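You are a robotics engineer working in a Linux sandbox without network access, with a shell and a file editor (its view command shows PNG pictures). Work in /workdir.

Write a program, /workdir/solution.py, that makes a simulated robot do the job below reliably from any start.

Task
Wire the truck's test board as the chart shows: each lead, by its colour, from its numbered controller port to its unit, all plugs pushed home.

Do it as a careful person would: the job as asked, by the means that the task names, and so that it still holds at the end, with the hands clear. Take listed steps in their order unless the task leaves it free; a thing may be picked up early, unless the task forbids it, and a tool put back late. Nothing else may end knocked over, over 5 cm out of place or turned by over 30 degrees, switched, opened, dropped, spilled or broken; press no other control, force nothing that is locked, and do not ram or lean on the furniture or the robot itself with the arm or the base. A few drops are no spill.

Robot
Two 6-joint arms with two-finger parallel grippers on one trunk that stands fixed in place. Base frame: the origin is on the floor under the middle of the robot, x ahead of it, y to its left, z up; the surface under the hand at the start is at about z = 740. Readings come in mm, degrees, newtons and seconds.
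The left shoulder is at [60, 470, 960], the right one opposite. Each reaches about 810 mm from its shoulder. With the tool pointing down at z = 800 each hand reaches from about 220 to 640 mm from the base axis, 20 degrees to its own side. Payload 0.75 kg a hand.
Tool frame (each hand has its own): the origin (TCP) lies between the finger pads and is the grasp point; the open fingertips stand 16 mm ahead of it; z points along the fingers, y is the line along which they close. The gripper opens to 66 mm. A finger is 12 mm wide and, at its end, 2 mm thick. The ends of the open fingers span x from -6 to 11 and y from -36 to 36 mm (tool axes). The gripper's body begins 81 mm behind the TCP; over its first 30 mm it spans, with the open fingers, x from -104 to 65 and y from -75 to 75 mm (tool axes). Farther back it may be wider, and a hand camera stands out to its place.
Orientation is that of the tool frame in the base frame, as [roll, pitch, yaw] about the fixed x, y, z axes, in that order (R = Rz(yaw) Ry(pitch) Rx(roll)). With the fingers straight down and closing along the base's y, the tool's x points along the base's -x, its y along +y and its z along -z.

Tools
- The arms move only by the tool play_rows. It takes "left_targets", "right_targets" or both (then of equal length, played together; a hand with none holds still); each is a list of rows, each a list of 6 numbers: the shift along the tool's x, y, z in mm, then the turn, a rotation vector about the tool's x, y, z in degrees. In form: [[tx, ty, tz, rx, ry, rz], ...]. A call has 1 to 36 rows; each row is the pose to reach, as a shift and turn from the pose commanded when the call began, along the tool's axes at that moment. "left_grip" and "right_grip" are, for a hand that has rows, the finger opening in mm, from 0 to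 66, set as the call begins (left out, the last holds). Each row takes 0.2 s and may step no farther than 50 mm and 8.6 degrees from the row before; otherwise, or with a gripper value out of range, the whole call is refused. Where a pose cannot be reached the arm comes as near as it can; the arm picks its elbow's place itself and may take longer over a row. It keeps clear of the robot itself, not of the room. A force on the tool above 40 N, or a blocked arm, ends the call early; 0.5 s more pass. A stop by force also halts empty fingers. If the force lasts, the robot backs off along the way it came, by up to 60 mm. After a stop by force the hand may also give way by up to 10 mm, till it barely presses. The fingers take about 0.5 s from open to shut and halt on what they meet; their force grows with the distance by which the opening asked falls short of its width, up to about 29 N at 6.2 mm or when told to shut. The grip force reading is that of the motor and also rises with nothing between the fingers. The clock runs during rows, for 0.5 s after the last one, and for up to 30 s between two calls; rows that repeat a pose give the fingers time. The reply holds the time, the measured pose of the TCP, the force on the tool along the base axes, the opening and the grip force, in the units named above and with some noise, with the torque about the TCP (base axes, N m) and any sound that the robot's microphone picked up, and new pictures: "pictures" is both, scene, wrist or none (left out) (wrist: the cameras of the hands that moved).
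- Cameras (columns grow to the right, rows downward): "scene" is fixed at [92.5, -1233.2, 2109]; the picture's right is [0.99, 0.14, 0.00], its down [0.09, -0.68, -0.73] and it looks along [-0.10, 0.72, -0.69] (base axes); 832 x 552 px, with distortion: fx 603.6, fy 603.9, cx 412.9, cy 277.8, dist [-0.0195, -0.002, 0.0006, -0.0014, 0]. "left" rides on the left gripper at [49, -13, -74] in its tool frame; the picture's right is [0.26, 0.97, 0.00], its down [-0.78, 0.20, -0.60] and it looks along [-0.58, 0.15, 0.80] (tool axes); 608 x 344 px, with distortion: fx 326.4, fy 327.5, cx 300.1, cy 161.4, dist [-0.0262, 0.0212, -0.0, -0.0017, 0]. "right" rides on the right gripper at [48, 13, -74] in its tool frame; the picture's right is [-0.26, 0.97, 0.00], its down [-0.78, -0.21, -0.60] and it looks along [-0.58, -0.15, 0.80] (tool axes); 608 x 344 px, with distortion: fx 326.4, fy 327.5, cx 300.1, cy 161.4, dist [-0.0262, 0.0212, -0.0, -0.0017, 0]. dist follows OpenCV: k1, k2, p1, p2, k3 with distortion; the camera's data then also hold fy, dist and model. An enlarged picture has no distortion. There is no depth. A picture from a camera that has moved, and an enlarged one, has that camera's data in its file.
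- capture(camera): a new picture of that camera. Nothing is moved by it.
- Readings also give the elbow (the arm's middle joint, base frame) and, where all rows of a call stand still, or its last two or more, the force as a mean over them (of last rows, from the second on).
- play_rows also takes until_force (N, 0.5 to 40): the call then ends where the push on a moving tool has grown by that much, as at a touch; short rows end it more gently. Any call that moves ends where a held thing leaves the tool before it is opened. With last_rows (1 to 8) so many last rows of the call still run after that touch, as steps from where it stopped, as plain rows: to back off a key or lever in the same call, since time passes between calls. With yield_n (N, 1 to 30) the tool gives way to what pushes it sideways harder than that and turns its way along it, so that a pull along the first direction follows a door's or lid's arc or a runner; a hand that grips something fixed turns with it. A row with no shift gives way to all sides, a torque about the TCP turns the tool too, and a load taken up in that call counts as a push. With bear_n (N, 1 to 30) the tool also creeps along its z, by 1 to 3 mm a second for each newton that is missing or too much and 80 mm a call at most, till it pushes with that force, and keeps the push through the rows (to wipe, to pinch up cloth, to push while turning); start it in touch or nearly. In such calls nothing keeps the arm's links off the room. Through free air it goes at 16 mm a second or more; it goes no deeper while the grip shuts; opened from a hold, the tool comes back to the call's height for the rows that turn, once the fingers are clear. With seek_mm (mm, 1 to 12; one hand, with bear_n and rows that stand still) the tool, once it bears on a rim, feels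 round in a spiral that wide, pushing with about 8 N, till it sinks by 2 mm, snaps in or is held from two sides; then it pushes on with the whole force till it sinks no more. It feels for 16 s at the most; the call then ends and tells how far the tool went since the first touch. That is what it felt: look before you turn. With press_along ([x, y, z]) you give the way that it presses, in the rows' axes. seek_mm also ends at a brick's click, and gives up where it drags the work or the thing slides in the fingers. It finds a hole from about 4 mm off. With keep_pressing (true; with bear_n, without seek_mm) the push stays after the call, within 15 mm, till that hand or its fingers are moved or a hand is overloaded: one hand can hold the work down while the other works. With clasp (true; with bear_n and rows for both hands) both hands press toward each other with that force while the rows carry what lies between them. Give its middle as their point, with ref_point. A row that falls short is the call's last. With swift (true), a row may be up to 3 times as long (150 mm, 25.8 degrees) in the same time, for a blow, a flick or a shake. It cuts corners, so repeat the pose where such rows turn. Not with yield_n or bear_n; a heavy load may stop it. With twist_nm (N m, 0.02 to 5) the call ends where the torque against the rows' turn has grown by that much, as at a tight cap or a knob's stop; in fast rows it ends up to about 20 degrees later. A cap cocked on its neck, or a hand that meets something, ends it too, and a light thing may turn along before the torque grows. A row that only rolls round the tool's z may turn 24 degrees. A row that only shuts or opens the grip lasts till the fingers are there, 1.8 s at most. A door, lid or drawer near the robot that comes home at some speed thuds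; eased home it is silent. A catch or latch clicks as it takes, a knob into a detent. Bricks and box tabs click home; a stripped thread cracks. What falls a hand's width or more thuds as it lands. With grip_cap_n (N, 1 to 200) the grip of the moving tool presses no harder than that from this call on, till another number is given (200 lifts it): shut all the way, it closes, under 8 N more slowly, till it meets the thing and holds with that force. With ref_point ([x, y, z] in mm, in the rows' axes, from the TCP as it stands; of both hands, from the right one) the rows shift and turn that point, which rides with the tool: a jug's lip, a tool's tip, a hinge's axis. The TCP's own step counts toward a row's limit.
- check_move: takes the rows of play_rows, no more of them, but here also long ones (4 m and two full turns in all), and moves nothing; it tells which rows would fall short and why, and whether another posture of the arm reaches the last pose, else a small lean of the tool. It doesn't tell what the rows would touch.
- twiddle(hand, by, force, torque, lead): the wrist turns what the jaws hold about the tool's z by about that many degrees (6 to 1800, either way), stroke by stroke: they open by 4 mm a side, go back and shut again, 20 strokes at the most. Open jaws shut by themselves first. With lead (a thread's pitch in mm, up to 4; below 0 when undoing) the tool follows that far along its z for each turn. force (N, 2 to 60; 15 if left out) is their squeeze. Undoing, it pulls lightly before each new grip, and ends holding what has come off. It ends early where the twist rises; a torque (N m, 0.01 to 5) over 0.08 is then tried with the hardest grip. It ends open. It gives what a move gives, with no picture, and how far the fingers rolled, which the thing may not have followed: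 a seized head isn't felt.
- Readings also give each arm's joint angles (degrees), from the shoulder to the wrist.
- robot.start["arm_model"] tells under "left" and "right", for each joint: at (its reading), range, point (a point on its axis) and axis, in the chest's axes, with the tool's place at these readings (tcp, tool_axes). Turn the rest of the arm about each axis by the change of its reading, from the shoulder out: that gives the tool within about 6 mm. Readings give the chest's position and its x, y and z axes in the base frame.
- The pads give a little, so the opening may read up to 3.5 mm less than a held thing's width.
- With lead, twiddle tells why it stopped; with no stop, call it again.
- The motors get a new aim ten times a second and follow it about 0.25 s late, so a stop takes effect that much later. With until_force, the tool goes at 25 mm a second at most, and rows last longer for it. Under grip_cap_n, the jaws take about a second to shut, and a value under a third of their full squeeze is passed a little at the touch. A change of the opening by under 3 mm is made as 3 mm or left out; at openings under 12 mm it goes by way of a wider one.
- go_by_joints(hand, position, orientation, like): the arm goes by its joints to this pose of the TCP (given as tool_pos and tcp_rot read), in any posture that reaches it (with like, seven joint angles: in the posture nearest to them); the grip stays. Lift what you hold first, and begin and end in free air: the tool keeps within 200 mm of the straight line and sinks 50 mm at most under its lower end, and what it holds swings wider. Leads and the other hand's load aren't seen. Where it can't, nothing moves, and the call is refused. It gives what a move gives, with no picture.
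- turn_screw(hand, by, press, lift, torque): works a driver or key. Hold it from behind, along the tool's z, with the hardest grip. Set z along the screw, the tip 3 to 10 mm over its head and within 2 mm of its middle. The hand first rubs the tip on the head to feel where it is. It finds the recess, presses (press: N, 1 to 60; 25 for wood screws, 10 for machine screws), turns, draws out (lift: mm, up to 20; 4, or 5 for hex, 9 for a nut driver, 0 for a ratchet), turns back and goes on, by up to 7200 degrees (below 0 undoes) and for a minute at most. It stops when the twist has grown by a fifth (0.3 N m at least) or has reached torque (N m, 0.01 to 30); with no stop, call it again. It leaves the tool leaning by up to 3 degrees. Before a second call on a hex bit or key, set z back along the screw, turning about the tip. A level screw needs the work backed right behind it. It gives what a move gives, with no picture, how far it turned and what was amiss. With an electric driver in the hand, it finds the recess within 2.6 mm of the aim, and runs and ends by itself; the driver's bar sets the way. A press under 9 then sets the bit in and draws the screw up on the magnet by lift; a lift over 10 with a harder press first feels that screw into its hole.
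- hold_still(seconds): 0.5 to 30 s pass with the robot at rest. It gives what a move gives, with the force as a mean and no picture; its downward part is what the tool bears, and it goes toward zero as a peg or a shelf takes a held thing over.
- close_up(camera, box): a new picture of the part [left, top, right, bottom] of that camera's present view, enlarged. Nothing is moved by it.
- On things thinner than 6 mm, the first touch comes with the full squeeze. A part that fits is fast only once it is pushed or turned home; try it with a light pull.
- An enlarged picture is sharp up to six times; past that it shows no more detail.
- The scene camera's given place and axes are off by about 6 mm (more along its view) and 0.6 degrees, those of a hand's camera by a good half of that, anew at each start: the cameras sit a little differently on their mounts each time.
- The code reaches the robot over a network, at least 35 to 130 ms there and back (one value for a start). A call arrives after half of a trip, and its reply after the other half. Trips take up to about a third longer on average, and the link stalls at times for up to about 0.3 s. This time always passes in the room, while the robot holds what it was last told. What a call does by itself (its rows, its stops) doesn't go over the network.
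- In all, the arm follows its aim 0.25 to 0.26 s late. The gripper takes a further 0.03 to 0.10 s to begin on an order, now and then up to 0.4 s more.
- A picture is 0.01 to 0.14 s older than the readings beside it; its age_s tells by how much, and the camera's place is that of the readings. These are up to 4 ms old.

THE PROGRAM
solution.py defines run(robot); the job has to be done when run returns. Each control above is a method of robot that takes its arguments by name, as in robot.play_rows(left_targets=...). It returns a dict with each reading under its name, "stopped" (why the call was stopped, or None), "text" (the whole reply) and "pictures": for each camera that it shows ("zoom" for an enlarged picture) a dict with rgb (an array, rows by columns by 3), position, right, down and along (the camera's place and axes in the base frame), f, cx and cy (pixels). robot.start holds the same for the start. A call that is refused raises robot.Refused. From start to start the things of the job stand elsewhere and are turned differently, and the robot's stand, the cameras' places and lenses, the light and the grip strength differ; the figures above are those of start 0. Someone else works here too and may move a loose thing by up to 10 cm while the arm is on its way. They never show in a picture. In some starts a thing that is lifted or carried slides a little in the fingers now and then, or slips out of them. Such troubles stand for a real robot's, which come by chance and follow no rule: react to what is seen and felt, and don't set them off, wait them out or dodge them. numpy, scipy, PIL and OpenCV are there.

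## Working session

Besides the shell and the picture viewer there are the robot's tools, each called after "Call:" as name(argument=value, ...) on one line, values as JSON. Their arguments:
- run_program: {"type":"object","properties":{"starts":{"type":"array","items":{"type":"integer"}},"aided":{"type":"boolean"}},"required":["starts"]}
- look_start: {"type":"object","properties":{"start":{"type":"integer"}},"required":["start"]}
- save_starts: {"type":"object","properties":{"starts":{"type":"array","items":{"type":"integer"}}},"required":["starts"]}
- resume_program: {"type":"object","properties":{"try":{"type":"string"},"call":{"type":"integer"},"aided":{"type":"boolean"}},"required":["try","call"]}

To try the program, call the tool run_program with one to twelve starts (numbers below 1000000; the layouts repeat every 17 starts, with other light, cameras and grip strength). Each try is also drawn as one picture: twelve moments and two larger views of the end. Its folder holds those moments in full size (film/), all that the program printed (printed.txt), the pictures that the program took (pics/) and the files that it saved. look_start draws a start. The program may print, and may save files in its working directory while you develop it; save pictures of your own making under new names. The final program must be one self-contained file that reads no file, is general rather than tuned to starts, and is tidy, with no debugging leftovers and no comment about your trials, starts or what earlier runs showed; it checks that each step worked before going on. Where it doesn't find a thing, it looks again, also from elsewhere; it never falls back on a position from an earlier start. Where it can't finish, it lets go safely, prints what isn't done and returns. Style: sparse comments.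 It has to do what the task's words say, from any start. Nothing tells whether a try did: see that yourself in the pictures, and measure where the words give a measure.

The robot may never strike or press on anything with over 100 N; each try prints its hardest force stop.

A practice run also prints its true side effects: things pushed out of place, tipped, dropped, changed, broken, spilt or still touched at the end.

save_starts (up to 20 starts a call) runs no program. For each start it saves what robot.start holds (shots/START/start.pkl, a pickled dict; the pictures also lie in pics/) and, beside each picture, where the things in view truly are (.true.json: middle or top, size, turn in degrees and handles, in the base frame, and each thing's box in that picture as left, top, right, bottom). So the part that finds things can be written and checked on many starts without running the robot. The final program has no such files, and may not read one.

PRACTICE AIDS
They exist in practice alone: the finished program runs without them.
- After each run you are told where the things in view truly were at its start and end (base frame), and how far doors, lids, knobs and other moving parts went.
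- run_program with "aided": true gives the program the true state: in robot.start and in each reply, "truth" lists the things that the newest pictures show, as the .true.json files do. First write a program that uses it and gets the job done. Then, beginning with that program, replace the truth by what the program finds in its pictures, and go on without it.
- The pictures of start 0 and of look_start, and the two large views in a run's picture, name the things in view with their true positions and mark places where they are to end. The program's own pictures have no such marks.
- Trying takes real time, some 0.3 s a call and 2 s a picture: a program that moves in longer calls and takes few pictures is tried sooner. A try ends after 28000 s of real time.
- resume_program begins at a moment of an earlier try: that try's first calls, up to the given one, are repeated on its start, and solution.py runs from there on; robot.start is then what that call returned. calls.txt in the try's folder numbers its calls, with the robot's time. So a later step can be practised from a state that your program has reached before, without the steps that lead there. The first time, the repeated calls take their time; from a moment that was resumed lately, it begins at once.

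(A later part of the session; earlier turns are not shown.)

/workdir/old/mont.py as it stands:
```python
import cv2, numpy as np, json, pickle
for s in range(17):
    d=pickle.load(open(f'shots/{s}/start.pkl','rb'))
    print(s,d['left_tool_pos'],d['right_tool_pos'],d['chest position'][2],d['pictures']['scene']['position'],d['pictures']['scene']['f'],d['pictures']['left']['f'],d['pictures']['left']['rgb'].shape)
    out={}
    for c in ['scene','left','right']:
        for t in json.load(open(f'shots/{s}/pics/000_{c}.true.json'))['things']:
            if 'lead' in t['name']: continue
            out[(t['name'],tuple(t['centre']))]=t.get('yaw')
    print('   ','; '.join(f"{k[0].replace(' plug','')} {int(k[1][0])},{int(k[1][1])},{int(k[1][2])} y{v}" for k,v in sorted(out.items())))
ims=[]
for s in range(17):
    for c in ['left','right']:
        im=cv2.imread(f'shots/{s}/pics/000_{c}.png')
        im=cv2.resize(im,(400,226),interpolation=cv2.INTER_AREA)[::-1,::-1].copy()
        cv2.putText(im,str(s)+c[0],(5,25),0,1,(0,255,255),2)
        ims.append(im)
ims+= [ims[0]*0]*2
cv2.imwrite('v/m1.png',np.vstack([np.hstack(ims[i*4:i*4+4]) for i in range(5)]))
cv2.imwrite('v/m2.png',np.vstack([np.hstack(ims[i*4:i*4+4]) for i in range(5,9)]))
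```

Call:
run_program(starts=[153,154,138,142,143,144,146,147,148,150,152,226])

```text
start 153: the program ran to its end; ended at 865 s after 503 calls; force stops 0; side effects: none; picture: runs/061_start153/film.png
truly, at the start (base frame, mm): orange lead middle [363.0, 22.0, 743.0]; orange plug middle [376.0, 194.0, 746.0], turned -84.0 degrees; orange plug middle [351.0, -150.0, 746.0], turned -107.0 degrees; yellow lead middle [277.0, 9.0, 743.0]; yellow plug middle [273.0, 182.0, 746.0], turned -79.0 degrees; yellow plug middle [279.0, -164.0, 746.0], turned -108.0 degrees; red lead middle [428.0, 51.0, 743.0]; red plug middle [444.0, 223.0, 746.0], turned -70.0 degrees; red plug middle [411.0, -121.0, 746.0], turned -125.0 degrees; blue lead middle [378.0, -67.0, 743.0]; blue plug middle [408.0, 103.0, 746.0], turned -67.0 degrees; blue plug middle [338.0, -234.0, 746.0], turned -127.0 degrees; printed battery cover middle [430.0, 360.0, 749.0], turned -85.0 degrees; test board middle [572.0, -1.0, 768.0], turned -95.0 degrees; spares box right front ear middle [375.0, 437.0, 741.0], turned to -0.0 degrees (shut 90.0, open 0.0)
truly, at the end (base frame, mm): orange lead middle [561.0, 106.0, 851.0]; orange plug middle [565.0, 216.0, 785.0], turned 3.0 degrees; orange plug middle [553.0, -18.0, 786.0], turned -169.0 degrees; yellow lead middle [536.0, 140.0, 817.0]; yellow plug middle [560.0, 54.0, 787.0], turned 71.0 degrees; yellow plug middle [557.0, 131.0, 785.0], turned 174.0 degrees; red lead middle [558.0, -104.0, 873.0]; red plug middle [550.0, -53.0, 786.0], turned -21.0 degrees; red plug middle [532.0, -128.0, 785.0], turned -172.0 degrees; blue lead middle [546.0, -105.0, 851.0]; blue plug middle [524.0, -213.0, 785.0], turned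 88.0 degrees; spares box right front ear middle [375.0, 437.0, 741.0], turned to -0.0 degrees (shut 90.0, open 0.0); spares box inner wall middle [316.0, 550.0, 741.0], turned to -0.0 degrees (shut 90.0, open 0.0); spares box wall top middle [345.0, 550.0, 741.0], turned to -0.0 degrees (shut 90.0, open 0.0); spares box front wall middle [375.0, 550.0, 741.0], turned to -0.0 degrees (shut 90.0, open 0.0); printed battery cover middle [430.0, 360.0, 749.0], turned -85.0 degrees
truly, parts that move: spares box right front ear turns from 90 (shut) to 0 (open) degrees: -0 at the start, -0 to -0 on the way, -0 at the end; spares box right side turns from 90 (shut) to 0 (open) degrees: -0 at the start, -0 to -0 on the way, -0 at the end; spares box right back ear turns from 90 (shut) to 0 (open) degrees: 0 at the start, 0 to 0 on the way, 0 at the end; spares box inner wall turns from 90 (shut) to 0 (open) degrees: -0 at the start, -0 to -0 on the way, -0 at the end; spares box wall top turns from 90 (shut) to 0 (open) degrees: -0 at the start, -0 to -0 on the way, -0 at the end; spares box front wall turns from 90 (shut) to 0 (open) degrees: -0 at the start, -0 to -0 on the way, -0 at the end

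start 154: the program ran to its end; ended at 1055 s after 615 calls; force stops 0; side effects: none; picture: runs/061_start154/film.png
truly, at the start (base frame, mm): orange lead middle [303.0, 84.0, 743.0]; orange plug middle [282.0, 256.0, 746.0], turned -68.0 degrees; orange plug middle [324.0, -86.0, 746.0], turned -87.0 degrees; yellow lead middle [283.0, 82.0, 744.0]; yellow plug middle [321.0, 248.0, 746.0], turned -89.0 degrees; yellow plug middle [278.0, -87.0, 746.0], turned -159.0 degrees; red lead middle [386.0, 24.0, 743.0]; red plug middle [370.0, 196.0, 746.0], turned -60.0 degrees; red plug middle [400.0, -148.0, 746.0], turned -113.0 degrees; blue lead middle [298.0, -17.0, 747.0]; blue plug middle [323.0, 155.0, 746.0], turned -35.0 degrees; blue plug middle [257.0, -185.0, 746.0], turned 163.0 degrees; test board middle [516.0, 96.0, 768.0], turned -90.0 degrees; printed battery cover middle [380.0, 410.0, 749.0], turned -85.0 degrees
truly, at the end (base frame, mm): orange lead middle [493.0, 203.0, 848.0]; orange plug middle [486.0, 311.0, 785.0], turned 101.0 degrees; orange plug middle [498.0, 78.0, 786.0], turned 165.0 degrees; yellow lead middle [515.0, 161.0, 864.0]; yellow plug middle [487.0, 226.0, 784.0], turned 2.0 degrees; yellow plug middle [498.0, 150.0, 787.0], turned 76.0 degrees; red lead middle [509.0, 17.0, 874.0]; blue lead middle [500.0, 0.0, 853.0]; blue plug middle [498.0, 114.0, 787.0], turned 167.0 degrees; printed battery cover middle [380.0, 410.0, 749.0], turned -85.0 degrees; spares box right front ear middle [325.0, 487.0, 741.0], turned to -0.0 degrees (shut 90.0, open 0.0); trailer wheel middle [465.0, -556.0, 790.0], turned -90.0 degrees; spares box right side middle [414.0, 487.0, 741.0], turned to -0.0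 degrees (shut 90.0, open 0.0); spares box front wall middle [325.0, 600.0, 741.0], turned to -0.0 degrees (shut 90.0, open 0.0); spares box wall top middle [295.0, 600.0, 741.0], turned to -0.0 degrees (shut 90.0, open 0.0); spares box inner wall middle [266.0, 600.0, 741.0], turned to -0.0 degrees (shut 90.0, open 0.0)
truly, parts that move: spares box right side turns from 90 (shut) to 0 (open) degrees: -0 at the start, -0 to -0 on the way, -0 at the end; spares box right front ear turns from 90 (shut) to 0 (open) degrees: -0 at the start, -0 to -0 on the way, -0 at the end; spares box front wall turns from 90 (shut) to 0 (open) degrees: -0 at the start, -0 to -0 on the way, -0 at the end; spares box right back ear turns from 90 (shut) to 0 (open) degrees: 0 at the start, 0 to 0 on the way, 0 at the end; spares box right lid wing turns from 90 (shut) to 0 (open) degrees: 0 at the start, 0 to 0 on the way, 0 at the end; spares box wall top turns from 90 (shut) to 0 (open) degrees: -0 at the start, -0 to -0 on the way, -0 at the end; spares box inner wall turns from 90 (shut) to 0 (open) degrees: -0 at the start, -0 to -0 on the way, -0 at the end

start 138: the program ran to its end; ended at 923 s after 505 calls; force stops 0; side effects: none; picture: runs/061_start138/film.png
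truly, at the start (base frame, mm): orange lead middle [356.0, 6.0, 743.0]; orange plug middle [344.0, 178.0, 746.0], turned -77.0 degrees; orange plug middle [370.0, -166.0, 746.0], turned -106.0 degrees; yellow lead middle [277.0, -58.0, 743.0]; yellow plug middle [297.0, -230.0, 746.0], turned -102.0 degrees; red lead middle [374.0, 64.0, 743.0]; red plug middle [370.0, 237.0, 746.0], turned -35.0 degrees; red plug middle [378.0, -109.0, 746.0], turned -131.0 degrees; blue lead middle [339.0, -66.0, 743.0]; blue plug middle [341.0, 107.0, 746.0], turned -71.0 degrees; blue plug middle [334.0, -239.0, 746.0], turned -109.0 degrees; test board middle [494.0, 34.0, 768.0], turned -91.0 degrees; printed battery cover middle [380.0, 360.0, 749.0], turned -85.0 degrees; spares box right front ear middle [325.0, 437.0, 741.0], turned to -0.0 degrees (shut 90.0, open 0.0); spares box right side middle [414.0, 437.0, 741.0], turned to -0.0 degrees (shut 90.0, open 0.0); leaf spring middle [580.0, -474.0, 767.0], turned -90.0 degrees
truly, at the end (base frame, mm): orange lead middle [479.0, 135.0, 853.0]; orange plug middle [472.0, 249.0, 784.0], turned 19.0 degrees; orange plug middle [475.0, 16.0, 786.0], turned -165.0 degrees; yellow lead middle [483.0, 154.0, 869.0]; yellow plug middle [469.0, 164.0, 785.0], turned -13.0 degrees; yellow plug middle [477.0, 88.0, 787.0], turned -155.0 degrees; red lead middle [488.0, -58.0, 869.0]; red plug middle [474.0, -20.0, 787.0], turned -18.0 degrees; red plug middle [462.0, -96.0, 785.0], turned -167.0 degrees; blue lead middle [453.0, -76.0, 822.0]; blue plug middle [460.0, -181.0, 784.0], turned 11.0 degrees; blue plug middle [476.0, 52.0, 786.0], turned -166.0 degrees; spares box right front ear middle [325.0, 437.0, 741.0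], turned to -0.0 degrees (shut 90.0, open 0.0); printed battery cover middle [380.0, 360.0, 749.0], turned -85.0 degrees; spares box wall top middle [295.0, 550.0, 741.0], turned to -0.0 degrees (shut 90.0, open 0.0); spares box front wall middle [324.0, 550.0, 741.0], turned to -0.0 degrees (shut 90.0, open 0.0)
truly, parts that move: spares box right front ear turns from 90 (shut) to 0 (open) degrees: -0 at the start, -0 to -0 on the way, -0 at the end; spares box right side turns from 90 (shut) to 0 (open) degrees: -0 at the start, -0 to -0 on the way, -0 at the end; spares box right back ear turns from 90 (shut) to 0 (open) degrees: 0 at the start, 0 to 0 on the way, 0 at the end; spares box wall top turns from 90 (shut) to 0 (open) degrees: -0 at the start, -0 to -0 on the way, -0 at the end; spares box front wall turns from 90 (shut) to 0 (open) degrees: -0 at the start, -0 to -0 on the way, -0 at the end; spares box inner wall turns from 90 (shut) to 0 (open) degrees: -0 at the start, -0 to -0 on the way, -0 at the end

start 142: the program ran to its end; ended at 918 s after 489 calls; force stops 0; side effects: none; picture: runs/061_start142/film.png
truly, at the start (base frame, mm): orange lead middle [297.0, 43.0, 743.0]; orange plug middle [305.0, -130.0, 746.0], turned 96.0 degrees; yellow lead middle [317.0, 111.0, 743.0]; yellow plug middle [314.0, -62.0, 746.0], turned 145.0 degrees; red lead middle [387.0, 57.0, 743.0]; red plug middle [386.0, 230.0, 746.0], turned -65.0 degrees; red plug middle [385.0, -115.0, 746.0], turned -119.0 degrees; blue lead middle [342.0, 21.0, 743.0]; blue plug middle [331.0, 193.0, 746.0], turned -69.0 degrees; blue plug middle [353.0, -152.0, 746.0], turned -108.0 degrees; printed battery cover middle [380.0, 410.0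, 749.0], turned -85.0 degrees; spares box right side middle [414.0, 487.0, 741.0], turned to -0.0 degrees (shut 90.0, open 0.0); test board middle [515.0, 54.0, 768.0], turned -83.0 degrees; spares box right front ear middle [325.0, 487.0, 741.0], turned to -0.0 degrees (shut 90.0, open 0.0); spares box right back ear middle [502.0, 487.0, 741.0], turned to 0.0 degrees (shut 90.0, open 0.0); spares box middle [414.0, 600.0, 741.0], turned -90.0 degrees
truly, at the end (base frame, mm): orange lead middle [467.0, 160.0, 823.0]; orange plug middle [498.0, 34.0, 787.0], turned -7.0 degrees; orange plug middle [462.0, 264.0, 784.0], turned -173.0 degrees; yellow lead middle [500.0, 124.0, 871.0]; yellow plug middle [471.0, 180.0, 785.0], turned -5.0 degrees; yellow plug middle [490.0, 105.0, 787.0], turned 172.0 degrees; red lead middle [535.0, -49.0, 865.0]; red plug middle [500.0, -79.0, 785.0], turned -159.0 degrees; blue lead middle [517.0, -52.0, 847.0]; blue plug middle [494.0, 70.0, 787.0], turned -8.0 degrees; blue plug middle [511.0, -163.0, 785.0], turned 99.0 degrees; spares box right front ear middle [325.0, 487.0, 741.0], turned to -0.0 degrees (shut 90.0, open 0.0); printed battery cover middle [380.0, 410.0, 749.0], turned -85.0 degrees; trailer wheel middle [465.0, -556.0, 790.0], turned -90.0 degrees; spares box right side middle [414.0, 487.0, 741.0], turned to -0.0 degrees (shut 90.0, open 0.0); spares box front wall middle [325.0, 600.0, 741.0], turned to -0.0 degrees (shut 90.0, open 0.0)
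truly, parts that move: spares box right side turns from 90 (shut) to 0 (open) degrees: -0 at the start, -0 to -0 on the way, -0 at the end; spares box right front ear turns from 90 (shut) to 0 (open) degrees: -0 at the start, -0 to -0 on the way, -0 at the end; spares box right back ear turns from 90 (shut) to 0 (open) degrees: 0 at the start, 0 to 0 on the way, 0 at the end; spares box front wall turns from 90 (shut) to 0 (open) degrees: -0 at the start, -0 to -0 on the way, -0 at the end; spares box wall top turns from 90 (shut) to 0 (open) degrees: -0 at the start, -0 to -0 on the way, -0 at the end; spares box inner wall turns from 90 (shut) to 0 (open) degrees: -0 at the start, -0 to -0 on the way, -0 at the end

start 143: the program ran to its end; ended at 867 s after 492 calls; force stops 0; side effects: none; picture: runs/061_start143/film.png
truly, at the start (base frame, mm): orange plug middle [285.0, -35.0, 746.0], turned -88.0 degrees; yellow lead middle [266.0, 16.0, 743.0]; yellow plug middle [279.0, -156.0, 746.0], turned -131.0 degrees; red lead middle [345.0, 161.0, 743.0]; red plug middle [329.0, 333.0, 746.0], turned -60.0 degrees; red plug middle [360.0, -11.0, 746.0], turned -113.0 degrees; blue lead middle [405.0, 25.0, 743.0]; blue plug middle [409.0, 198.0, 746.0], turned -73.0 degrees; blue plug middle [399.0, -148.0, 746.0], turned -108.0 degrees; printed battery cover middle [380.0, 460.0, 749.0], turned -85.0 degrees; test board middle [528.0, 91.0, 768.0], turned -85.0 degrees; spares box right front ear middle [325.0, 537.0, 741.0], turned to -0.0 degrees (shut 90.0, open 0.0); spares box right side middle [414.0, 537.0, 741.0], turned to -0.0 degrees (shut 90.0, open 0.0); spares box right back ear middle [502.0, 537.0, 741.0], turned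 to 0.0 degrees (shut 90.0, open 0.0); spares box front wall middle [325.0, 650.0, 741.0], turned to -0.0 degrees (shut 90.0, open 0.0)
truly, at the end (base frame, mm): orange lead middle [518.0, 198.0, 835.0]; orange plug middle [482.0, 303.0, 785.0], turned 103.0 degrees; orange plug middle [512.0, 72.0, 787.0], turned 170.0 degrees; yellow lead middle [474.0, 228.0, 821.0]; yellow plug middle [505.0, 144.0, 787.0], turned 81.0 degrees; yellow plug middle [489.0, 219.0, 785.0], turned 170.0 degrees; red lead middle [528.0, -14.0, 874.0]; red plug middle [515.0, 36.0, 786.0], turned -11.0 degrees; red plug middle [511.0, -41.0, 785.0], turned -160.0 degrees; blue lead middle [520.0, -13.0, 852.0]; blue plug middle [508.0, 108.0, 787.0], turned -10.0 degrees; blue plug middle [518.0, -126.0, 784.0], turned -175.0 degrees; trailer wheel middle [465.0, -506.0, 790.0], turned -90.0 degrees; printed battery cover middle [380.0, 460.0, 749.0], turned -85.0 degrees; spares box right front ear middle [325.0, 537.0, 741.0], turned to -0.0 degrees (shut 90.0, open 0.0); spares box right side middle [414.0, 537.0, 741.0], turned to -0.0 degrees (shut 90.0, open 0.0)
truly, parts that move: spares box right front ear turns from 90 (shut) to 0 (open) degrees: -0 at the start, -0 to -0 on the way, -0 at the end; spares box right side turns from 90 (shut) to 0 (open) degrees: -0 at the start, -0 to -0 on the way, -0 at the end; spares box right back ear turns from 90 (shut) to 0 (open) degrees: 0 at the start, 0 to 0 on the way, 0 at the end; spares box front wall turns from 90 (shut) to 0 (open) degrees: -0 at the start, -0 to -0 on the way, -0 at the end; spares box inner wall turns from 90 (shut) to 0 (open) degrees: -0 at the start, -0 to -0 on the way, -0 at the end; spares box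 right lid wing turns from 90 (shut) to 0 (open) degrees: 0 at the start, 0 to 0 on the way, 0 at the end

start 144: the program ran to its end; ended at 1015 s after 548 calls; force stops 0; side effects: none; picture: runs/061_start144/film.png
truly, at the start (base frame, mm): orange lead middle [282.0, 63.0, 743.0]; orange plug middle [317.0, -105.0, 746.0], turned -87.0 degrees; yellow lead middle [252.0, -8.0, 743.0]; yellow plug middle [266.0, -180.0, 746.0], turned -104.0 degrees; red lead middle [366.0, 75.0, 743.0]; red plug middle [353.0, 247.0, 746.0], turned -61.0 degrees; red plug middle [378.0, -97.0, 746.0], turned -114.0 degrees; blue lead middle [294.0, -12.0, 744.0]; blue plug middle [310.0, -182.0, 746.0], turned -131.0 degrees; test board middle [505.0, 72.0, 768.0], turned -85.0 degrees; printed battery cover middle [380.0, 410.0, 749.0], turned -85.0 degrees; spares box right front ear middle [325.0, 487.0, 741.0], turned to -0.0 degrees (shut 90.0, open 0.0); spares box right side middle [414.0, 487.0, 741.0], turned to -0.0 degrees (shut 90.0, open 0.0); spares box right back ear middle [502.0, 487.0, 741.0], turned to 0.0 degrees (shut 90.0, open 0.0)
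truly, at the end (base frame, mm): orange lead middle [477.0, 175.0, 852.0]; orange plug middle [458.0, 284.0, 785.0], turned 14.0 degrees; orange plug middle [488.0, 53.0, 787.0], turned -161.0 degrees; yellow lead middle [470.0, 115.0, 838.0]; yellow plug middle [466.0, 200.0, 785.0], turned 2.0 degrees; yellow plug middle [482.0, 125.0, 786.0], turned 81.0 degrees; red lead middle [507.0, -26.0, 874.0]; red plug middle [492.0, 17.0, 786.0], turned -8.0 degrees; red plug middle [488.0, -60.0, 785.0], turned -160.0 degrees; blue lead middle [498.0, -33.0, 852.0]; blue plug middle [486.0, 89.0, 787.0], turned -9.0 degrees; blue plug middle [496.0, -144.0, 785.0], turned 110.0 degrees; spares box right front ear middle [325.0, 487.0, 741.0], turned to -0.0 degrees (shut 90.0, open 0.0); printed battery cover middle [380.0, 410.0, 749.0], turned -85.0 degrees; trailer wheel middle [465.0, -556.0, 790.0], turned -90.0 degrees; spares box right side middle [414.0, 487.0, 741.0], turned to -0.0 degrees (shut 90.0, open 0.0)
truly, parts that move: spares box right front ear turns from 90 (shut) to 0 (open) degrees: -0 at the start, -0 to -0 on the way, -0 at the end; spares box right side turns from 90 (shut) to 0 (open) degrees: -0 at the start, -0 to -0 on the way, -0 at the end; spares box right back ear turns from 90 (shut) to 0 (open) degrees: 0 at the start, 0 to 0 on the way, 0 at the end; spares box front wall turns from 90 (shut) to 0 (open) degrees: -0 at the start, -0 to -0 on the way, -0 at the end; spares box inner wall turns from 90 (shut) to 0 (open) degrees: -0 at the start, -0 to -0 on the way, -0 at the end; spares box wall top turns from 90 (shut) to 0 (open) degrees: -0 at the start, -0 to -0 on the way, -0 at the end

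start 146: the program ran to its end; ended at 1013 s after 549 calls; force stops 0; side effects: none; picture: runs/061_start146/film.png
truly, at the start (base frame, mm): orange lead middle [440.0, -21.0, 743.0]; orange plug middle [456.0, 151.0, 746.0], turned 101.0 degrees; orange plug middle [420.0, -192.0, 746.0], turned -112.0 degrees; yellow lead middle [277.0, -39.0, 743.0]; yellow plug middle [277.0, 134.0, 746.0], turned -80.0 degrees; yellow plug middle [276.0, -211.0, 746.0], turned -109.0 degrees; red lead middle [454.0, 100.0, 744.0]; red plug middle [442.0, 272.0, 746.0], turned 155.0 degrees; red plug middle [475.0, -72.0, 746.0], turned 39.0 degrees; blue lead middle [419.0, -84.0, 744.0]; blue plug middle [467.0, 82.0, 746.0], turned -106.0 degrees; blue plug middle [383.0, -252.0, 746.0], turned -174.0 degrees; printed battery cover middle [430.0, 360.0, 749.0], turned -85.0 degrees; test board middle [578.0, 14.0, 768.0], turned -93.0 degrees; spares box right front ear middle [375.0, 437.0, 741.0], turned to -0.0 degrees (shut 90.0, open 0.0); spares box right side middle [464.0, 437.0, 741.0], turned to -0.0 degrees (shut 90.0, open 0.0)
truly, at the end (base frame, mm): orange lead middle [556.0, 117.0, 853.0]; orange plug middle [559.0, 230.0, 785.0], turned -5.0 degrees; orange plug middle [559.0, -4.0, 786.0], turned -156.0 degrees; yellow lead middle [573.0, 141.0, 863.0]; yellow plug middle [556.0, 145.0, 785.0], turned 73.0 degrees; yellow plug middle [562.0, 68.0, 787.0], turned -149.0 degrees; red lead middle [583.0, -78.0, 858.0]; red plug middle [557.0, -39.0, 786.0], turned -18.0 degrees; red plug middle [543.0, -115.0, 785.0], turned -170.0 degrees; blue lead middle [550.0, -87.0, 853.0]; blue plug middle [539.0, -200.0, 785.0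], turned -178.0 degrees; blue plug middle [561.0, 32.0, 786.0], turned -153.0 degrees; spares box right front ear middle [375.0, 437.0, 741.0], turned to -0.0 degrees (shut 90.0, open 0.0); spares box inner wall middle [316.0, 550.0, 741.0], turned to -0.0 degrees (shut 90.0, open 0.0); spares box wall top middle [345.0, 550.0, 741.0], turned to -0.0 degrees (shut 90.0, open 0.0); spares box front wall middle [375.0, 550.0, 741.0], turned to -0.0 degrees (shut 90.0, open 0.0)
truly, parts that move: spares box right front ear turns from 90 (shut) to 0 (open) degrees: -0 at the start, -0 to -0 on the way, -0 at the end; spares box right side turns from 90 (shut) to 0 (open) degrees: -0 at the start, -0 to -0 on the way, -0 at the end; spares box right back ear turns from 90 (shut) to 0 (open) degrees: 0 at the start, 0 to 0 on the way, 0 at the end; spares box right lid wing turns from 90 (shut) to 0 (open) degrees: 0 at the start, 0 to 0 on the way, 0 at the end; spares box inner wall turns from 90 (shut) to 0 (open) degrees: -0 at the start, -0 to -0 on the way, -0 at the end; spares box wall top turns from 90 (shut) to 0 (open) degrees: -0 at the start, -0 to -0 on the way, -0 at the end; spares box front wall turns from 90 (shut) to 0 (open) degrees: -0 at the start, -0 to -0 on the way, -0 at the end

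start 147: the program ran to its end; ended at 910 s after 507 calls; force stops 0; side effects: none; picture: runs/061_start147/film.png
truly, at the start (base frame, mm): orange lead middle [341.0, -35.0, 743.0]; orange plug middle [343.0, 138.0, 746.0], turned -81.0 degrees; orange plug middle [338.0, -207.0, 746.0], turned -110.0 degrees; yellow lead middle [306.0, -55.0, 743.0]; yellow plug middle [307.0, 118.0, 746.0], turned -80.0 degrees; yellow plug middle [304.0, -228.0, 746.0], turned -110.0 degrees; red lead middle [437.0, 43.0, 743.0]; red plug middle [409.0, 209.0, 746.0], turned -81.0 degrees; red plug middle [391.0, -112.0, 749.0], turned 16.0 degrees; blue lead middle [386.0, -54.0, 743.0]; blue plug middle [384.0, 117.0, 746.0], turned -65.0 degrees; blue plug middle [412.0, -224.0, 746.0], turned -103.0 degrees; printed battery cover middle [430.0, 360.0, 749.0], turned -85.0 degrees; test board middle [554.0, -9.0, 768.0], turned -94.0 degrees; spares box right front ear middle [375.0, 437.0, 741.0], turned to -0.0 degrees (shut 90.0, open 0.0); spares box right side middle [464.0, 437.0, 741.0], turned to -0.0 degrees (shut 90.0, open 0.0)
truly, at the end (base frame, mm): orange lead middle [545.0, 98.0, 849.0]; orange plug middle [542.0, 208.0, 785.0], turned 80.0 degrees; orange plug middle [534.0, -26.0, 787.0], turned -169.0 degrees; yellow lead middle [558.0, 114.0, 864.0]; yellow plug middle [536.0, 123.0, 785.0], turned 73.0 degrees; yellow plug middle [540.0, 46.0, 786.0], turned -158.0 degrees; red lead middle [571.0, -98.0, 844.0]; red plug middle [532.0, -61.0, 786.0], turned -28.0 degrees; red plug middle [515.0, -137.0, 785.0], turned -171.0 degrees; blue lead middle [538.0, -94.0, 838.0]; blue plug middle [509.0, -221.0, 785.0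], turned 9.0 degrees; spares box right front ear middle [375.0, 437.0, 741.0], turned to -0.0 degrees (shut 90.0, open 0.0); spares box inner wall middle [316.0, 550.0, 741.0], turned to -0.0 degrees (shut 90.0, open 0.0); spares box wall top middle [345.0, 550.0, 741.0], turned to -0.0 degrees (shut 90.0, open 0.0); spares box front wall middle [375.0, 550.0, 741.0], turned to -0.0 degrees (shut 90.0, open 0.0); printed battery cover middle [430.0, 360.0, 749.0], turned -85.0 degrees
truly, parts that move: spares box right front ear turns from 90 (shut) to 0 (open) degrees: -0 at the start, -0 to -0 on the way, -0 at the end; spares box right side turns from 90 (shut) to 0 (open) degrees: -0 at the start, -0 to -0 on the way, -0 at the end; spares box right back ear turns from 90 (shut) to 0 (open) degrees: 0 at the start, 0 to 0 on the way, 0 at the end; spares box front wall turns from 90 (shut) to 0 (open) degrees: -0 at the start, -0 to -0 on the way, -0 at the end; spares box inner wall turns from 90 (shut) to 0 (open) degrees: -0 at the start, -0 to -0 on the way, -0 at the end; spares box wall top turns from 90 (shut) to 0 (open) degrees: -0 at the start, -0 to -0 on the way, -0 at the end

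start 148: the program ran to its end; ended at 950 s after 517 calls; force stops 0; side effects: none; picture: runs/061_start148/film.png
truly, at the start (base frame, mm): orange lead middle [360.0, 3.0, 743.0]; orange plug middle [378.0, 174.0, 746.0], turned -87.0 degrees; orange plug middle [341.0, -169.0, 746.0], turned -115.0 degrees; yellow lead middle [286.0, -25.0, 743.0]; yellow plug middle [292.0, 147.0, 746.0], turned -82.0 degrees; yellow plug middle [278.0, -198.0, 746.0], turned -112.0 degrees; red lead middle [430.0, 128.0, 744.0]; red plug middle [406.0, 299.0, 746.0], turned -35.0 degrees; red plug middle [442.0, -43.0, 746.0], turned -78.0 degrees; blue lead middle [431.0, -16.0, 743.0]; blue plug middle [444.0, 156.0, 746.0], turned 32.0 degrees; blue plug middle [428.0, -188.0, 746.0], turned -120.0 degrees; test board middle [561.0, -10.0, 768.0], turned -89.0 degrees; printed battery cover middle [430.0, 360.0, 749.0], turned -85.0 degrees; spares box right front ear middle [375.0, 437.0, 741.0], turned to -0.0 degrees (shut 90.0, open 0.0)
truly, at the end (base frame, mm): orange lead middle [541.0, 94.0, 852.0]; orange plug middle [528.0, 205.0, 785.0], turned -14.0 degrees; orange plug middle [543.0, -28.0, 787.0], turned -163.0 degrees; yellow lead middle [544.0, 108.0, 870.0]; yellow plug middle [530.0, 120.0, 784.0], turned -13.0 degrees; yellow plug middle [542.0, 44.0, 787.0], turned -154.0 degrees; red lead middle [552.0, -136.0, 850.0]; red plug middle [544.0, -64.0, 787.0], turned -25.0 degrees; red plug middle [535.0, -140.0, 784.0], turned 16.0 degrees; blue lead middle [545.0, -114.0, 851.0]; blue plug middle [542.0, 8.0, 786.0], turned -14.0 degrees; blue plug middle [536.0, -225.0, 785.0], turned -178.0 degrees; spares box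 right front ear middle [375.0, 437.0, 741.0], turned to -0.0 degrees (shut 90.0, open 0.0); spares box inner wall middle [316.0, 550.0, 741.0], turned to -0.0 degrees (shut 90.0, open 0.0); spares box wall top middle [345.0, 550.0, 741.0], turned to -0.0 degrees (shut 90.0, open 0.0); spares box front wall middle [375.0, 550.0, 741.0], turned to -0.0 degrees (shut 90.0, open 0.0)
truly, parts that move: spares box right front ear turns from 90 (shut) to 0 (open) degrees: -0 at the start, -0 to -0 on the way, -0 at the end; spares box right side turns from 90 (shut) to 0 (open) degrees: -0 at the start, -0 to -0 on the way, -0 at the end; spares box right back ear turns from 90 (shut) to 0 (open) degrees: 0 at the start, 0 to 0 on the way, 0 at the end; spares box inner wall turns from 90 (shut) to 0 (open) degrees: -0 at the start, -0 to -0 on the way, -0 at the end; spares box wall top turns from 90 (shut) to 0 (open) degrees: -0 at the start, -0 to -0 on the way, -0 at the end; spares box front wall turns from 90 (shut) to 0 (open) degrees: -0 at the start, -0 to -0 on the way, -0 at the end

start 150: the program ran to its end; ended at 1015 s after 544 calls; force stops 0; side effects: none; picture: runs/061_start150/film.png
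truly, at the start (base frame, mm): orange lead middle [280.0, 51.0, 743.0]; orange plug middle [310.0, -119.0, 746.0], turned -105.0 degrees; yellow lead middle [288.0, -135.0, 743.0]; yellow plug middle [268.0, 37.0, 746.0], turned -71.0 degrees; yellow plug middle [307.0, -307.0, 746.0], turned -102.0 degrees; red lead middle [335.0, -15.0, 743.0]; red plug middle [341.0, 158.0, 746.0], turned -37.0 degrees; red plug middle [326.0, -188.0, 746.0], turned -138.0 degrees; blue lead middle [352.0, -76.0, 743.0]; blue plug middle [333.0, 95.0, 746.0], turned -82.0 degrees; blue plug middle [367.0, -248.0, 746.0], turned -95.0 degrees; test board middle [517.0, -7.0, 768.0], turned -82.0 degrees; printed battery cover middle [380.0, 310.0, 749.0], turned -85.0 degrees; spares box right front ear middle [325.0, 387.0, 741.0], turned to -0.0 degrees (shut 90.0, open 0.0); spares box right side middle [414.0, 387.0, 741.0], turned to -0.0 degrees (shut 90.0, open 0.0)
truly, at the end (base frame, mm): orange lead middle [483.0, 94.0, 853.0]; orange plug middle [461.0, 202.0, 785.0], turned 82.0 degrees; orange plug middle [501.0, -28.0, 787.0], turned -159.0 degrees; yellow lead middle [485.0, 108.0, 870.0]; yellow plug middle [472.0, 118.0, 784.0], turned -5.0 degrees; yellow plug middle [492.0, 44.0, 787.0], turned -157.0 degrees; red lead middle [527.0, -142.0, 836.0]; red plug middle [506.0, -63.0, 786.0], turned -18.0 degrees; red plug middle [505.0, -140.0, 785.0], turned -169.0 degrees; blue lead middle [509.0, -101.0, 852.0]; blue plug middle [497.0, 8.0, 786.0], turned 111.0 degrees; blue plug middle [517.0, -224.0, 784.0], turned 176.0 degrees; spares box front wall middle [325.0, 500.0, 741.0], turned to -0.0 degrees (shut 90.0, open 0.0); spares box wall top middle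 [295.0, 500.0, 741.0], turned to -0.0 degrees (shut 90.0, open 0.0); spares box right front ear middle [325.0, 387.0, 741.0], turned to -0.0 degrees (shut 90.0, open 0.0); spares box inner wall middle [266.0, 500.0, 741.0], turned to -0.0 degrees (shut 90.0, open 0.0)
truly, parts that move: spares box right front ear turns from 90 (shut) to 0 (open) degrees: -0 at the start, -0 to -0 on the way, -0 at the end; spares box right side turns from 90 (shut) to 0 (open) degrees: -0 at the start, -0 to -0 on the way, -0 at the end; spares box right back ear turns from 90 (shut) to 0 (open) degrees: 0 at the start, 0 to 0 on the way, 0 at the end; spares box front wall turns from 90 (shut) to 0 (open) degrees: -0 at the start, -0 to -0 on the way, -0 at the end; spares box wall top turns from 90 (shut) to 0 (open) degrees: -0 at the start, -0 to -0 on the way, -0 at the end; spares box inner wall turns from 90 (shut) to 0 (open) degrees: -0 at the start, -0 to -0 on the way, -0 at the end

start 152: the program ran to its end; ended at 940 s after 529 calls; force stops 0; side effects: none; picture: runs/061_start152/film.png
truly, at the start (base frame, mm): orange lead middle [292.0, 40.0, 743.0]; orange plug middle [290.0, -133.0, 746.0], turned -110.0 degrees; yellow lead middle [253.0, 17.0, 743.0]; yellow plug middle [259.0, -156.0, 746.0], turned -107.0 degrees; red lead middle [368.0, 0.0, 743.0]; red plug middle [378.0, 173.0, 746.0], turned -69.0 degrees; red plug middle [356.0, -172.0, 746.0], turned -122.0 degrees; blue lead middle [323.0, -118.0, 743.0]; blue plug middle [338.0, 55.0, 746.0], turned -76.0 degrees; blue plug middle [307.0, -290.0, 746.0], turned -112.0 degrees; test board middle [512.0, -61.0, 768.0], turned -97.0 degrees; printed battery cover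 middle [380.0, 310.0, 749.0], turned -85.0 degrees; spares box right front ear middle [325.0, 387.0, 741.0], turned to -0.0 degrees (shut 90.0, open 0.0); spares box right side middle [414.0, 387.0, 741.0], turned to -0.0 degrees (shut 90.0, open 0.0); spares box right back ear middle [502.0, 387.0, 741.0], turned to 0.0 degrees (shut 90.0, open 0.0)
truly, at the end (base frame, mm): orange lead middle [509.0, 45.0, 851.0]; orange plug middle [510.0, 156.0, 785.0], turned 67.0 degrees; orange plug middle [493.0, -77.0, 786.0], turned -174.0 degrees; yellow lead middle [500.0, 62.0, 869.0]; yellow plug middle [499.0, 72.0, 785.0], turned 66.0 degrees; yellow plug middle [501.0, -5.0, 787.0], turned -173.0 degrees; red lead middle [496.0, -127.0, 868.0]; red plug middle [488.0, -112.0, 787.0], turned 96.0 degrees; red plug middle [470.0, -187.0, 785.0], turned -176.0 degrees; blue lead middle [460.0, -165.0, 825.0]; blue plug middle [459.0, -271.0, 785.0], turned -9.0 degrees; spares box front wall middle [325.0, 500.0, 741.0], turned to -0.0 degrees (shut 90.0, open 0.0); spares box wall top middle [295.0, 500.0, 741.0], turned to -0.0 degrees (shut 90.0, open 0.0); spares box right front ear middle [325.0, 387.0, 741.0], turned to -0.0 degrees (shut 90.0, open 0.0); spares box inner wall middle [266.0, 500.0, 741.0], turned to -0.0 degrees (shut 90.0, open 0.0); spares box middle [414.0, 500.0, 741.0], turned -90.0 degrees
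truly, parts that move: spares box right front ear turns from 90 (shut) to 0 (open) degrees: -0 at the start, -0 to -0 on the way, -0 at the end; spares box right side turns from 90 (shut) to 0 (open) degrees: -0 at the start, -0 to -0 on the way, -0 at the end; spares box right back ear turns from 90 (shut) to 0 (open) degrees: 0 at the start, 0 to 0 on the way, 0 at the end; spares box front wall turns from 90 (shut) to 0 (open) degrees: -0 at the start, -0 to -0 on the way, -0 at the end; spares box wall top turns from 90 (shut) to 0 (open) degrees: -0 at the start, -0 to -0 on the way, -0 at the end; spares box inner wall turns from 90 (shut) to 0 (open) degrees: -0 at the start, -0 to -0 on the way, -0 at the end

start 226: the program ran to its end; ended at 921 s after 520 calls; force stops 0; side effects: none; picture: runs/061_start226/film.png
truly, at the start (base frame, mm): orange lead middle [325.0, 30.0, 743.0]; orange plug middle [336.0, 203.0, 746.0], turned -80.0 degrees; orange plug middle [311.0, -142.0, 746.0], turned -95.0 degrees; yellow lead middle [314.0, -46.0, 743.0]; yellow plug middle [311.0, 127.0, 746.0], turned -73.0 degrees; yellow plug middle [314.0, -218.0, 746.0], turned -103.0 degrees; red lead middle [397.0, 10.0, 743.0]; red plug middle [383.0, 182.0, 746.0], turned -61.0 degrees; red plug middle [409.0, -162.0, 746.0], turned -114.0 degrees; blue lead middle [387.0, -119.0, 743.0]; blue plug middle [366.0, 52.0, 746.0], turned -63.0 degrees; blue plug middle [407.0, -291.0, 746.0], turned -101.0 degrees; test board middle [558.0, -62.0, 768.0], turned -92.0 degrees; leaf spring middle [630.0, -524.0, 767.0], turned -90.0 degrees; printed battery cover middle [430.0, 310.0, 749.0], turned -85.0 degrees; spring rest middle [630.0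, -550.0, 752.0], turned -90.0 degrees
truly, at the end (base frame, mm): orange lead middle [539.0, 32.0, 853.0]; orange plug middle [537.0, 153.0, 785.0], turned -16.0 degrees; orange plug middle [538.0, -80.0, 787.0], turned 104.0 degrees; yellow lead middle [534.0, 78.0, 836.0]; yellow plug middle [533.0, 69.0, 784.0], turned -16.0 degrees; yellow plug middle [541.0, -8.0, 786.0], turned -167.0 degrees; red lead middle [520.0, -101.0, 823.0]; red plug middle [525.0, -191.0, 785.0], turned 104.0 degrees; red plug middle [537.0, -116.0, 787.0], turned -166.0 degrees; blue lead middle [535.0, -170.0, 824.0]; blue plug middle [522.0, -276.0, 785.0], turned -2.0 degrees; blue plug middle [540.0, -44.0, 786.0], turned -79.0 degrees; spares box inner wall middle [316.0, 500.0, 741.0], turned to -0.0 degrees (shut 90.0, open 0.0); spares box wall top middle [345.0, 500.0, 741.0], turned to -0.0 degrees (shut 90.0, open 0.0); spares box front wall middle [375.0, 500.0, 741.0], turned to -0.0 degrees (shut 90.0, open 0.0); spares box right front ear middle [375.0, 387.0, 741.0], turned to -0.0 degrees (shut 90.0, open 0.0)
truly, parts that move: spares box right front ear turns from 90 (shut) to 0 (open) degrees: -0 at the start, -0 to -0 on the way, -0 at the end; spares box right side turns from 90 (shut) to 0 (open) degrees: -0 at the start, -0 to -0 on the way, -0 at the end; spares box right back ear turns from 90 (shut) to 0 (open) degrees: 0 at the start, 0 to 0 on the way, 0 at the end; spares box inner wall turns from 90 (shut) to 0 (open) degrees: -0 at the start, -0 to -0 on the way, -0 at the end; spares box wall top turns from 90 (shut) to 0 (open) degrees: -0 at the start, -0 to -0 on the way, -0 at the end; spares box front wall turns from 90 (shut) to 0 (open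) degrees: -0 at the start, -0 to -0 on the way, -0 at the end
```

```bash
cd /workdir && md5sum solution.py && for d in runs/061_start*; do echo "== $d: $(wc -c < $d/printed.txt) bytes: $(head -c 400 $d/printed.txt)"; done; ls runs/061_start154 runs/061_start154/film; ls runs/061_start154/pics | tail -12
```

```text
5051d0fb581976515908bdb7f32c73e4  solution.py
== runs/061_start138: 0 bytes: 
== runs/061_start142: 0 bytes: 
== runs/061_start143: 0 bytes: 
== runs/061_start144: 0 bytes: 
== runs/061_start146: 0 bytes: 
== runs/061_start147: 0 bytes: 
== runs/061_start148: 0 bytes: 
== runs/061_start150: 0 bytes: 
== runs/061_start152: 0 bytes: 
== runs/061_start153: 0 bytes: 
== runs/061_start154: 0 bytes: 
== runs/061_start226: 0 bytes: 
runs/061_start154:
calls.txt
film
film.png
pics
printed.txt
solution.py

runs/061_start154/film:
00_0s.png
01_38s.png
02_80s.png
03_126s.png
04_180s.png
05_262s.png
06_326s.png
07_450s.png
08_635s.png
09_783s.png
10_917s.png
11_1055s.png
656_zoom.json
656_zoom.png
658_zoom.json
658_zoom.png
662_zoom.json
662_zoom.png
664_zoom.json
664_zoom.png
666_zoom.json
666_zoom.png
668_zoom.json
668_zoom.png
```

View /workdir/runs/061_start154/film.png

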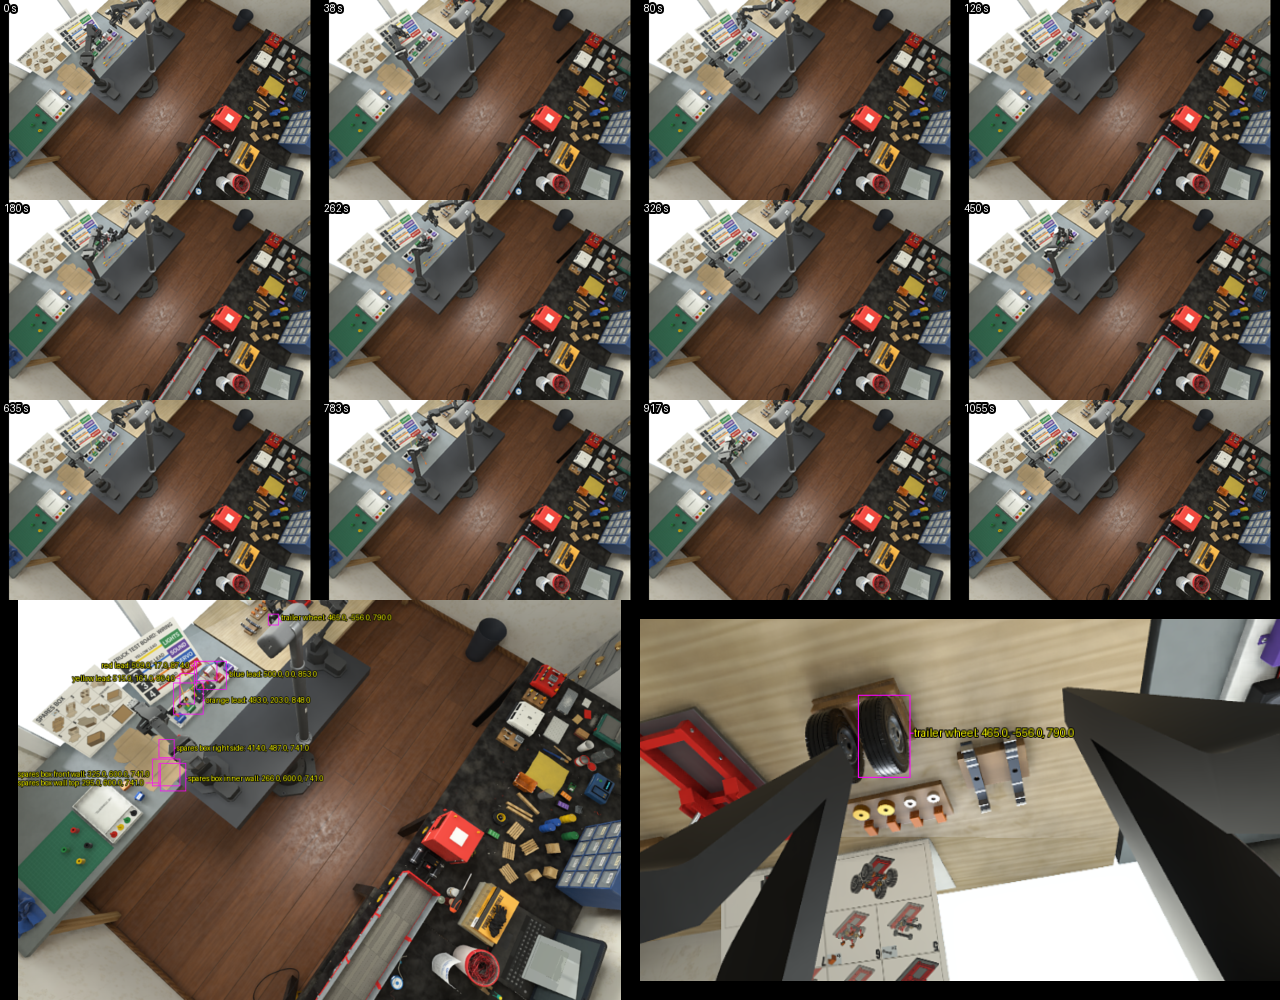

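```bash
cd /workdir && cat mont.py; for s in 154 153 142 147 152; do echo == $s; ls runs/061_start$s/pics/*.png | tail -26 | xargs -n1 basename | tr '\n' ' '; echo; done; tail -42 runs/061_start154/calls.txt | cut -c1-150
```

```text
import sys,glob,cv2,numpy as np,os
run,cols,w,lo,hi=sys.argv[1],*map(int,sys.argv[2:6])
fs=[f for f in sorted(glob.glob(f'runs/{run}/pics/*.png')) if lo<=int(os.path.basename(f).split('_')[0])<=hi]
ims=[]
for f in fs:
    im=cv2.imread(f); h=int(w*344/608); im=cv2.resize(im,(w,h),interpolation=cv2.INTER_AREA)
    cv2.putText(im,os.path.basename(f)[:-4],(3,15),0,.55,(0,255,255),2); ims.append(im)
while len(ims)%cols: ims.append(np.zeros_like(ims[0]))
cv2.imwrite(sys.argv[6] if len(sys.argv)>6 else 'v/a.png',np.vstack([np.hstack(ims[i:i+cols]) for i in range(0,len(ims),cols)]))
print(len(fs))
== 154
545_zoom.png 547_zoom.png 551_zoom.png 558_zoom.png 576_zoom.png 581_left.png 584_left.png 588_zoom.png 590_zoom.png 595_zoom.png 598_zoom.png 601_zoom.png 605_zoom.png 612_zoom.png 625_zoom.png 632_zoom.png 634_zoom.png 638_zoom.png 652_zoom.png 654_zoom.png 656_zoom.png 658_zoom.png 662_zoom.png 664_zoom.png 666_zoom.png 668_zoom.png 
== 153
436_zoom.png 441_zoom.png 444_zoom.png 447_zoom.png 451_zoom.png 458_zoom.png 462_zoom.png 469_zoom.png 481_zoom.png 487_right.png 492_zoom.png 494_zoom.png 499_zoom.png 502_zoom.png 506_zoom.png 510_zoom.png 516_zoom.png 528_zoom.png 536_zoom.png 538_zoom.png 540_zoom.png 542_zoom.png 546_zoom.png 548_zoom.png 550_zoom.png 552_zoom.png 
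== 142
429_left.png 434_zoom.png 436_zoom.png 441_zoom.png 444_zoom.png 447_zoom.png 451_zoom.png 459_zoom.png 471_zoom.png 476_left.png 482_zoom.png 484_zoom.png 489_zoom.png 492_zoom.png 495_zoom.png 499_zoom.png 507_zoom.png 519_zoom.png 524_zoom.png 526_zoom.png 528_zoom.png 530_zoom.png 535_zoom.png 537_zoom.png 539_zoom.png 541_zoom.png 
== 147
448_zoom.png 450_zoom.png 455_zoom.png 459_zoom.png 462_zoom.png 466_zoom.png 472_zoom.png 485_zoom.png 490_right.png 493_right.png 496_zoom.png 498_zoom.png 504_zoom.png 507_zoom.png 510_zoom.png 514_zoom.png 522_zoom.png 535_zoom.png 540_zoom.png 542_zoom.png 544_zoom.png 546_zoom.png 550_zoom.png 552_zoom.png 554_zoom.png 556_zoom.png 
== 152
460_zoom.png 463_zoom.png 468_zoom.png 474_zoom.png 486_zoom.png 492_right.png 497_zoom.png 499_zoom.png 504_zoom.png 507_zoom.png 510_zoom.png 514_zoom.png 522_zoom.png 526_zoom.png 532_zoom.png 536_zoom.png 542_zoom.png 556_zoom.png 563_zoom.png 565_zoom.png 567_zoom.png 569_zoom.png 573_zoom.png 575_zoom.png 577_zoom.png 579_zoom.png 
574 984.0 s play_rows
575 989.2 s play_rows
576 990.0 s go_by_joints
577 993.3 s play_rows
578 993.4 s close_up
579 997.7 s play_rows
580 997.8 s close_up
581 1001.1 s play_rows
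582 1003.1 s play_rows
583 1005.0 s play_rows
584 1005.1 s close_up
585 1007.4 s play_rows
586 1009.2 s play_rows
587 1010.8 s play_rows
588 1012.4 s play_rows
589 1014.0 s play_rows
590 1015.7 s play_rows
591 1017.3 s play_rows
592 1018.9 s play_rows
593 1020.7 s play_rows
594 1022.3 s play_rows
595 1024.1 s play_rows
596 1029.6 s play_rows
597 1029.7 s close_up
598 1031.7 s play_rows
599 1031.8 s close_up
600 1033.7 s play_rows
601 1033.8 s close_up
602 1035.5 s play_rows
603 1035.6 s close_up
604 1040.0 s play_rows
605 1040.8 s go_by_joints
606 1044.1 s play_rows
607 1044.2 s close_up
608 1045.9 s play_rows
609 1046.0 s close_up
610 1047.8 s play_rows
611 1047.9 s close_up
612 1050.0 s play_rows
613 1050.1 s close_up
614 1053.8 s play_rows
615 1054.6 s go_by_joints
```

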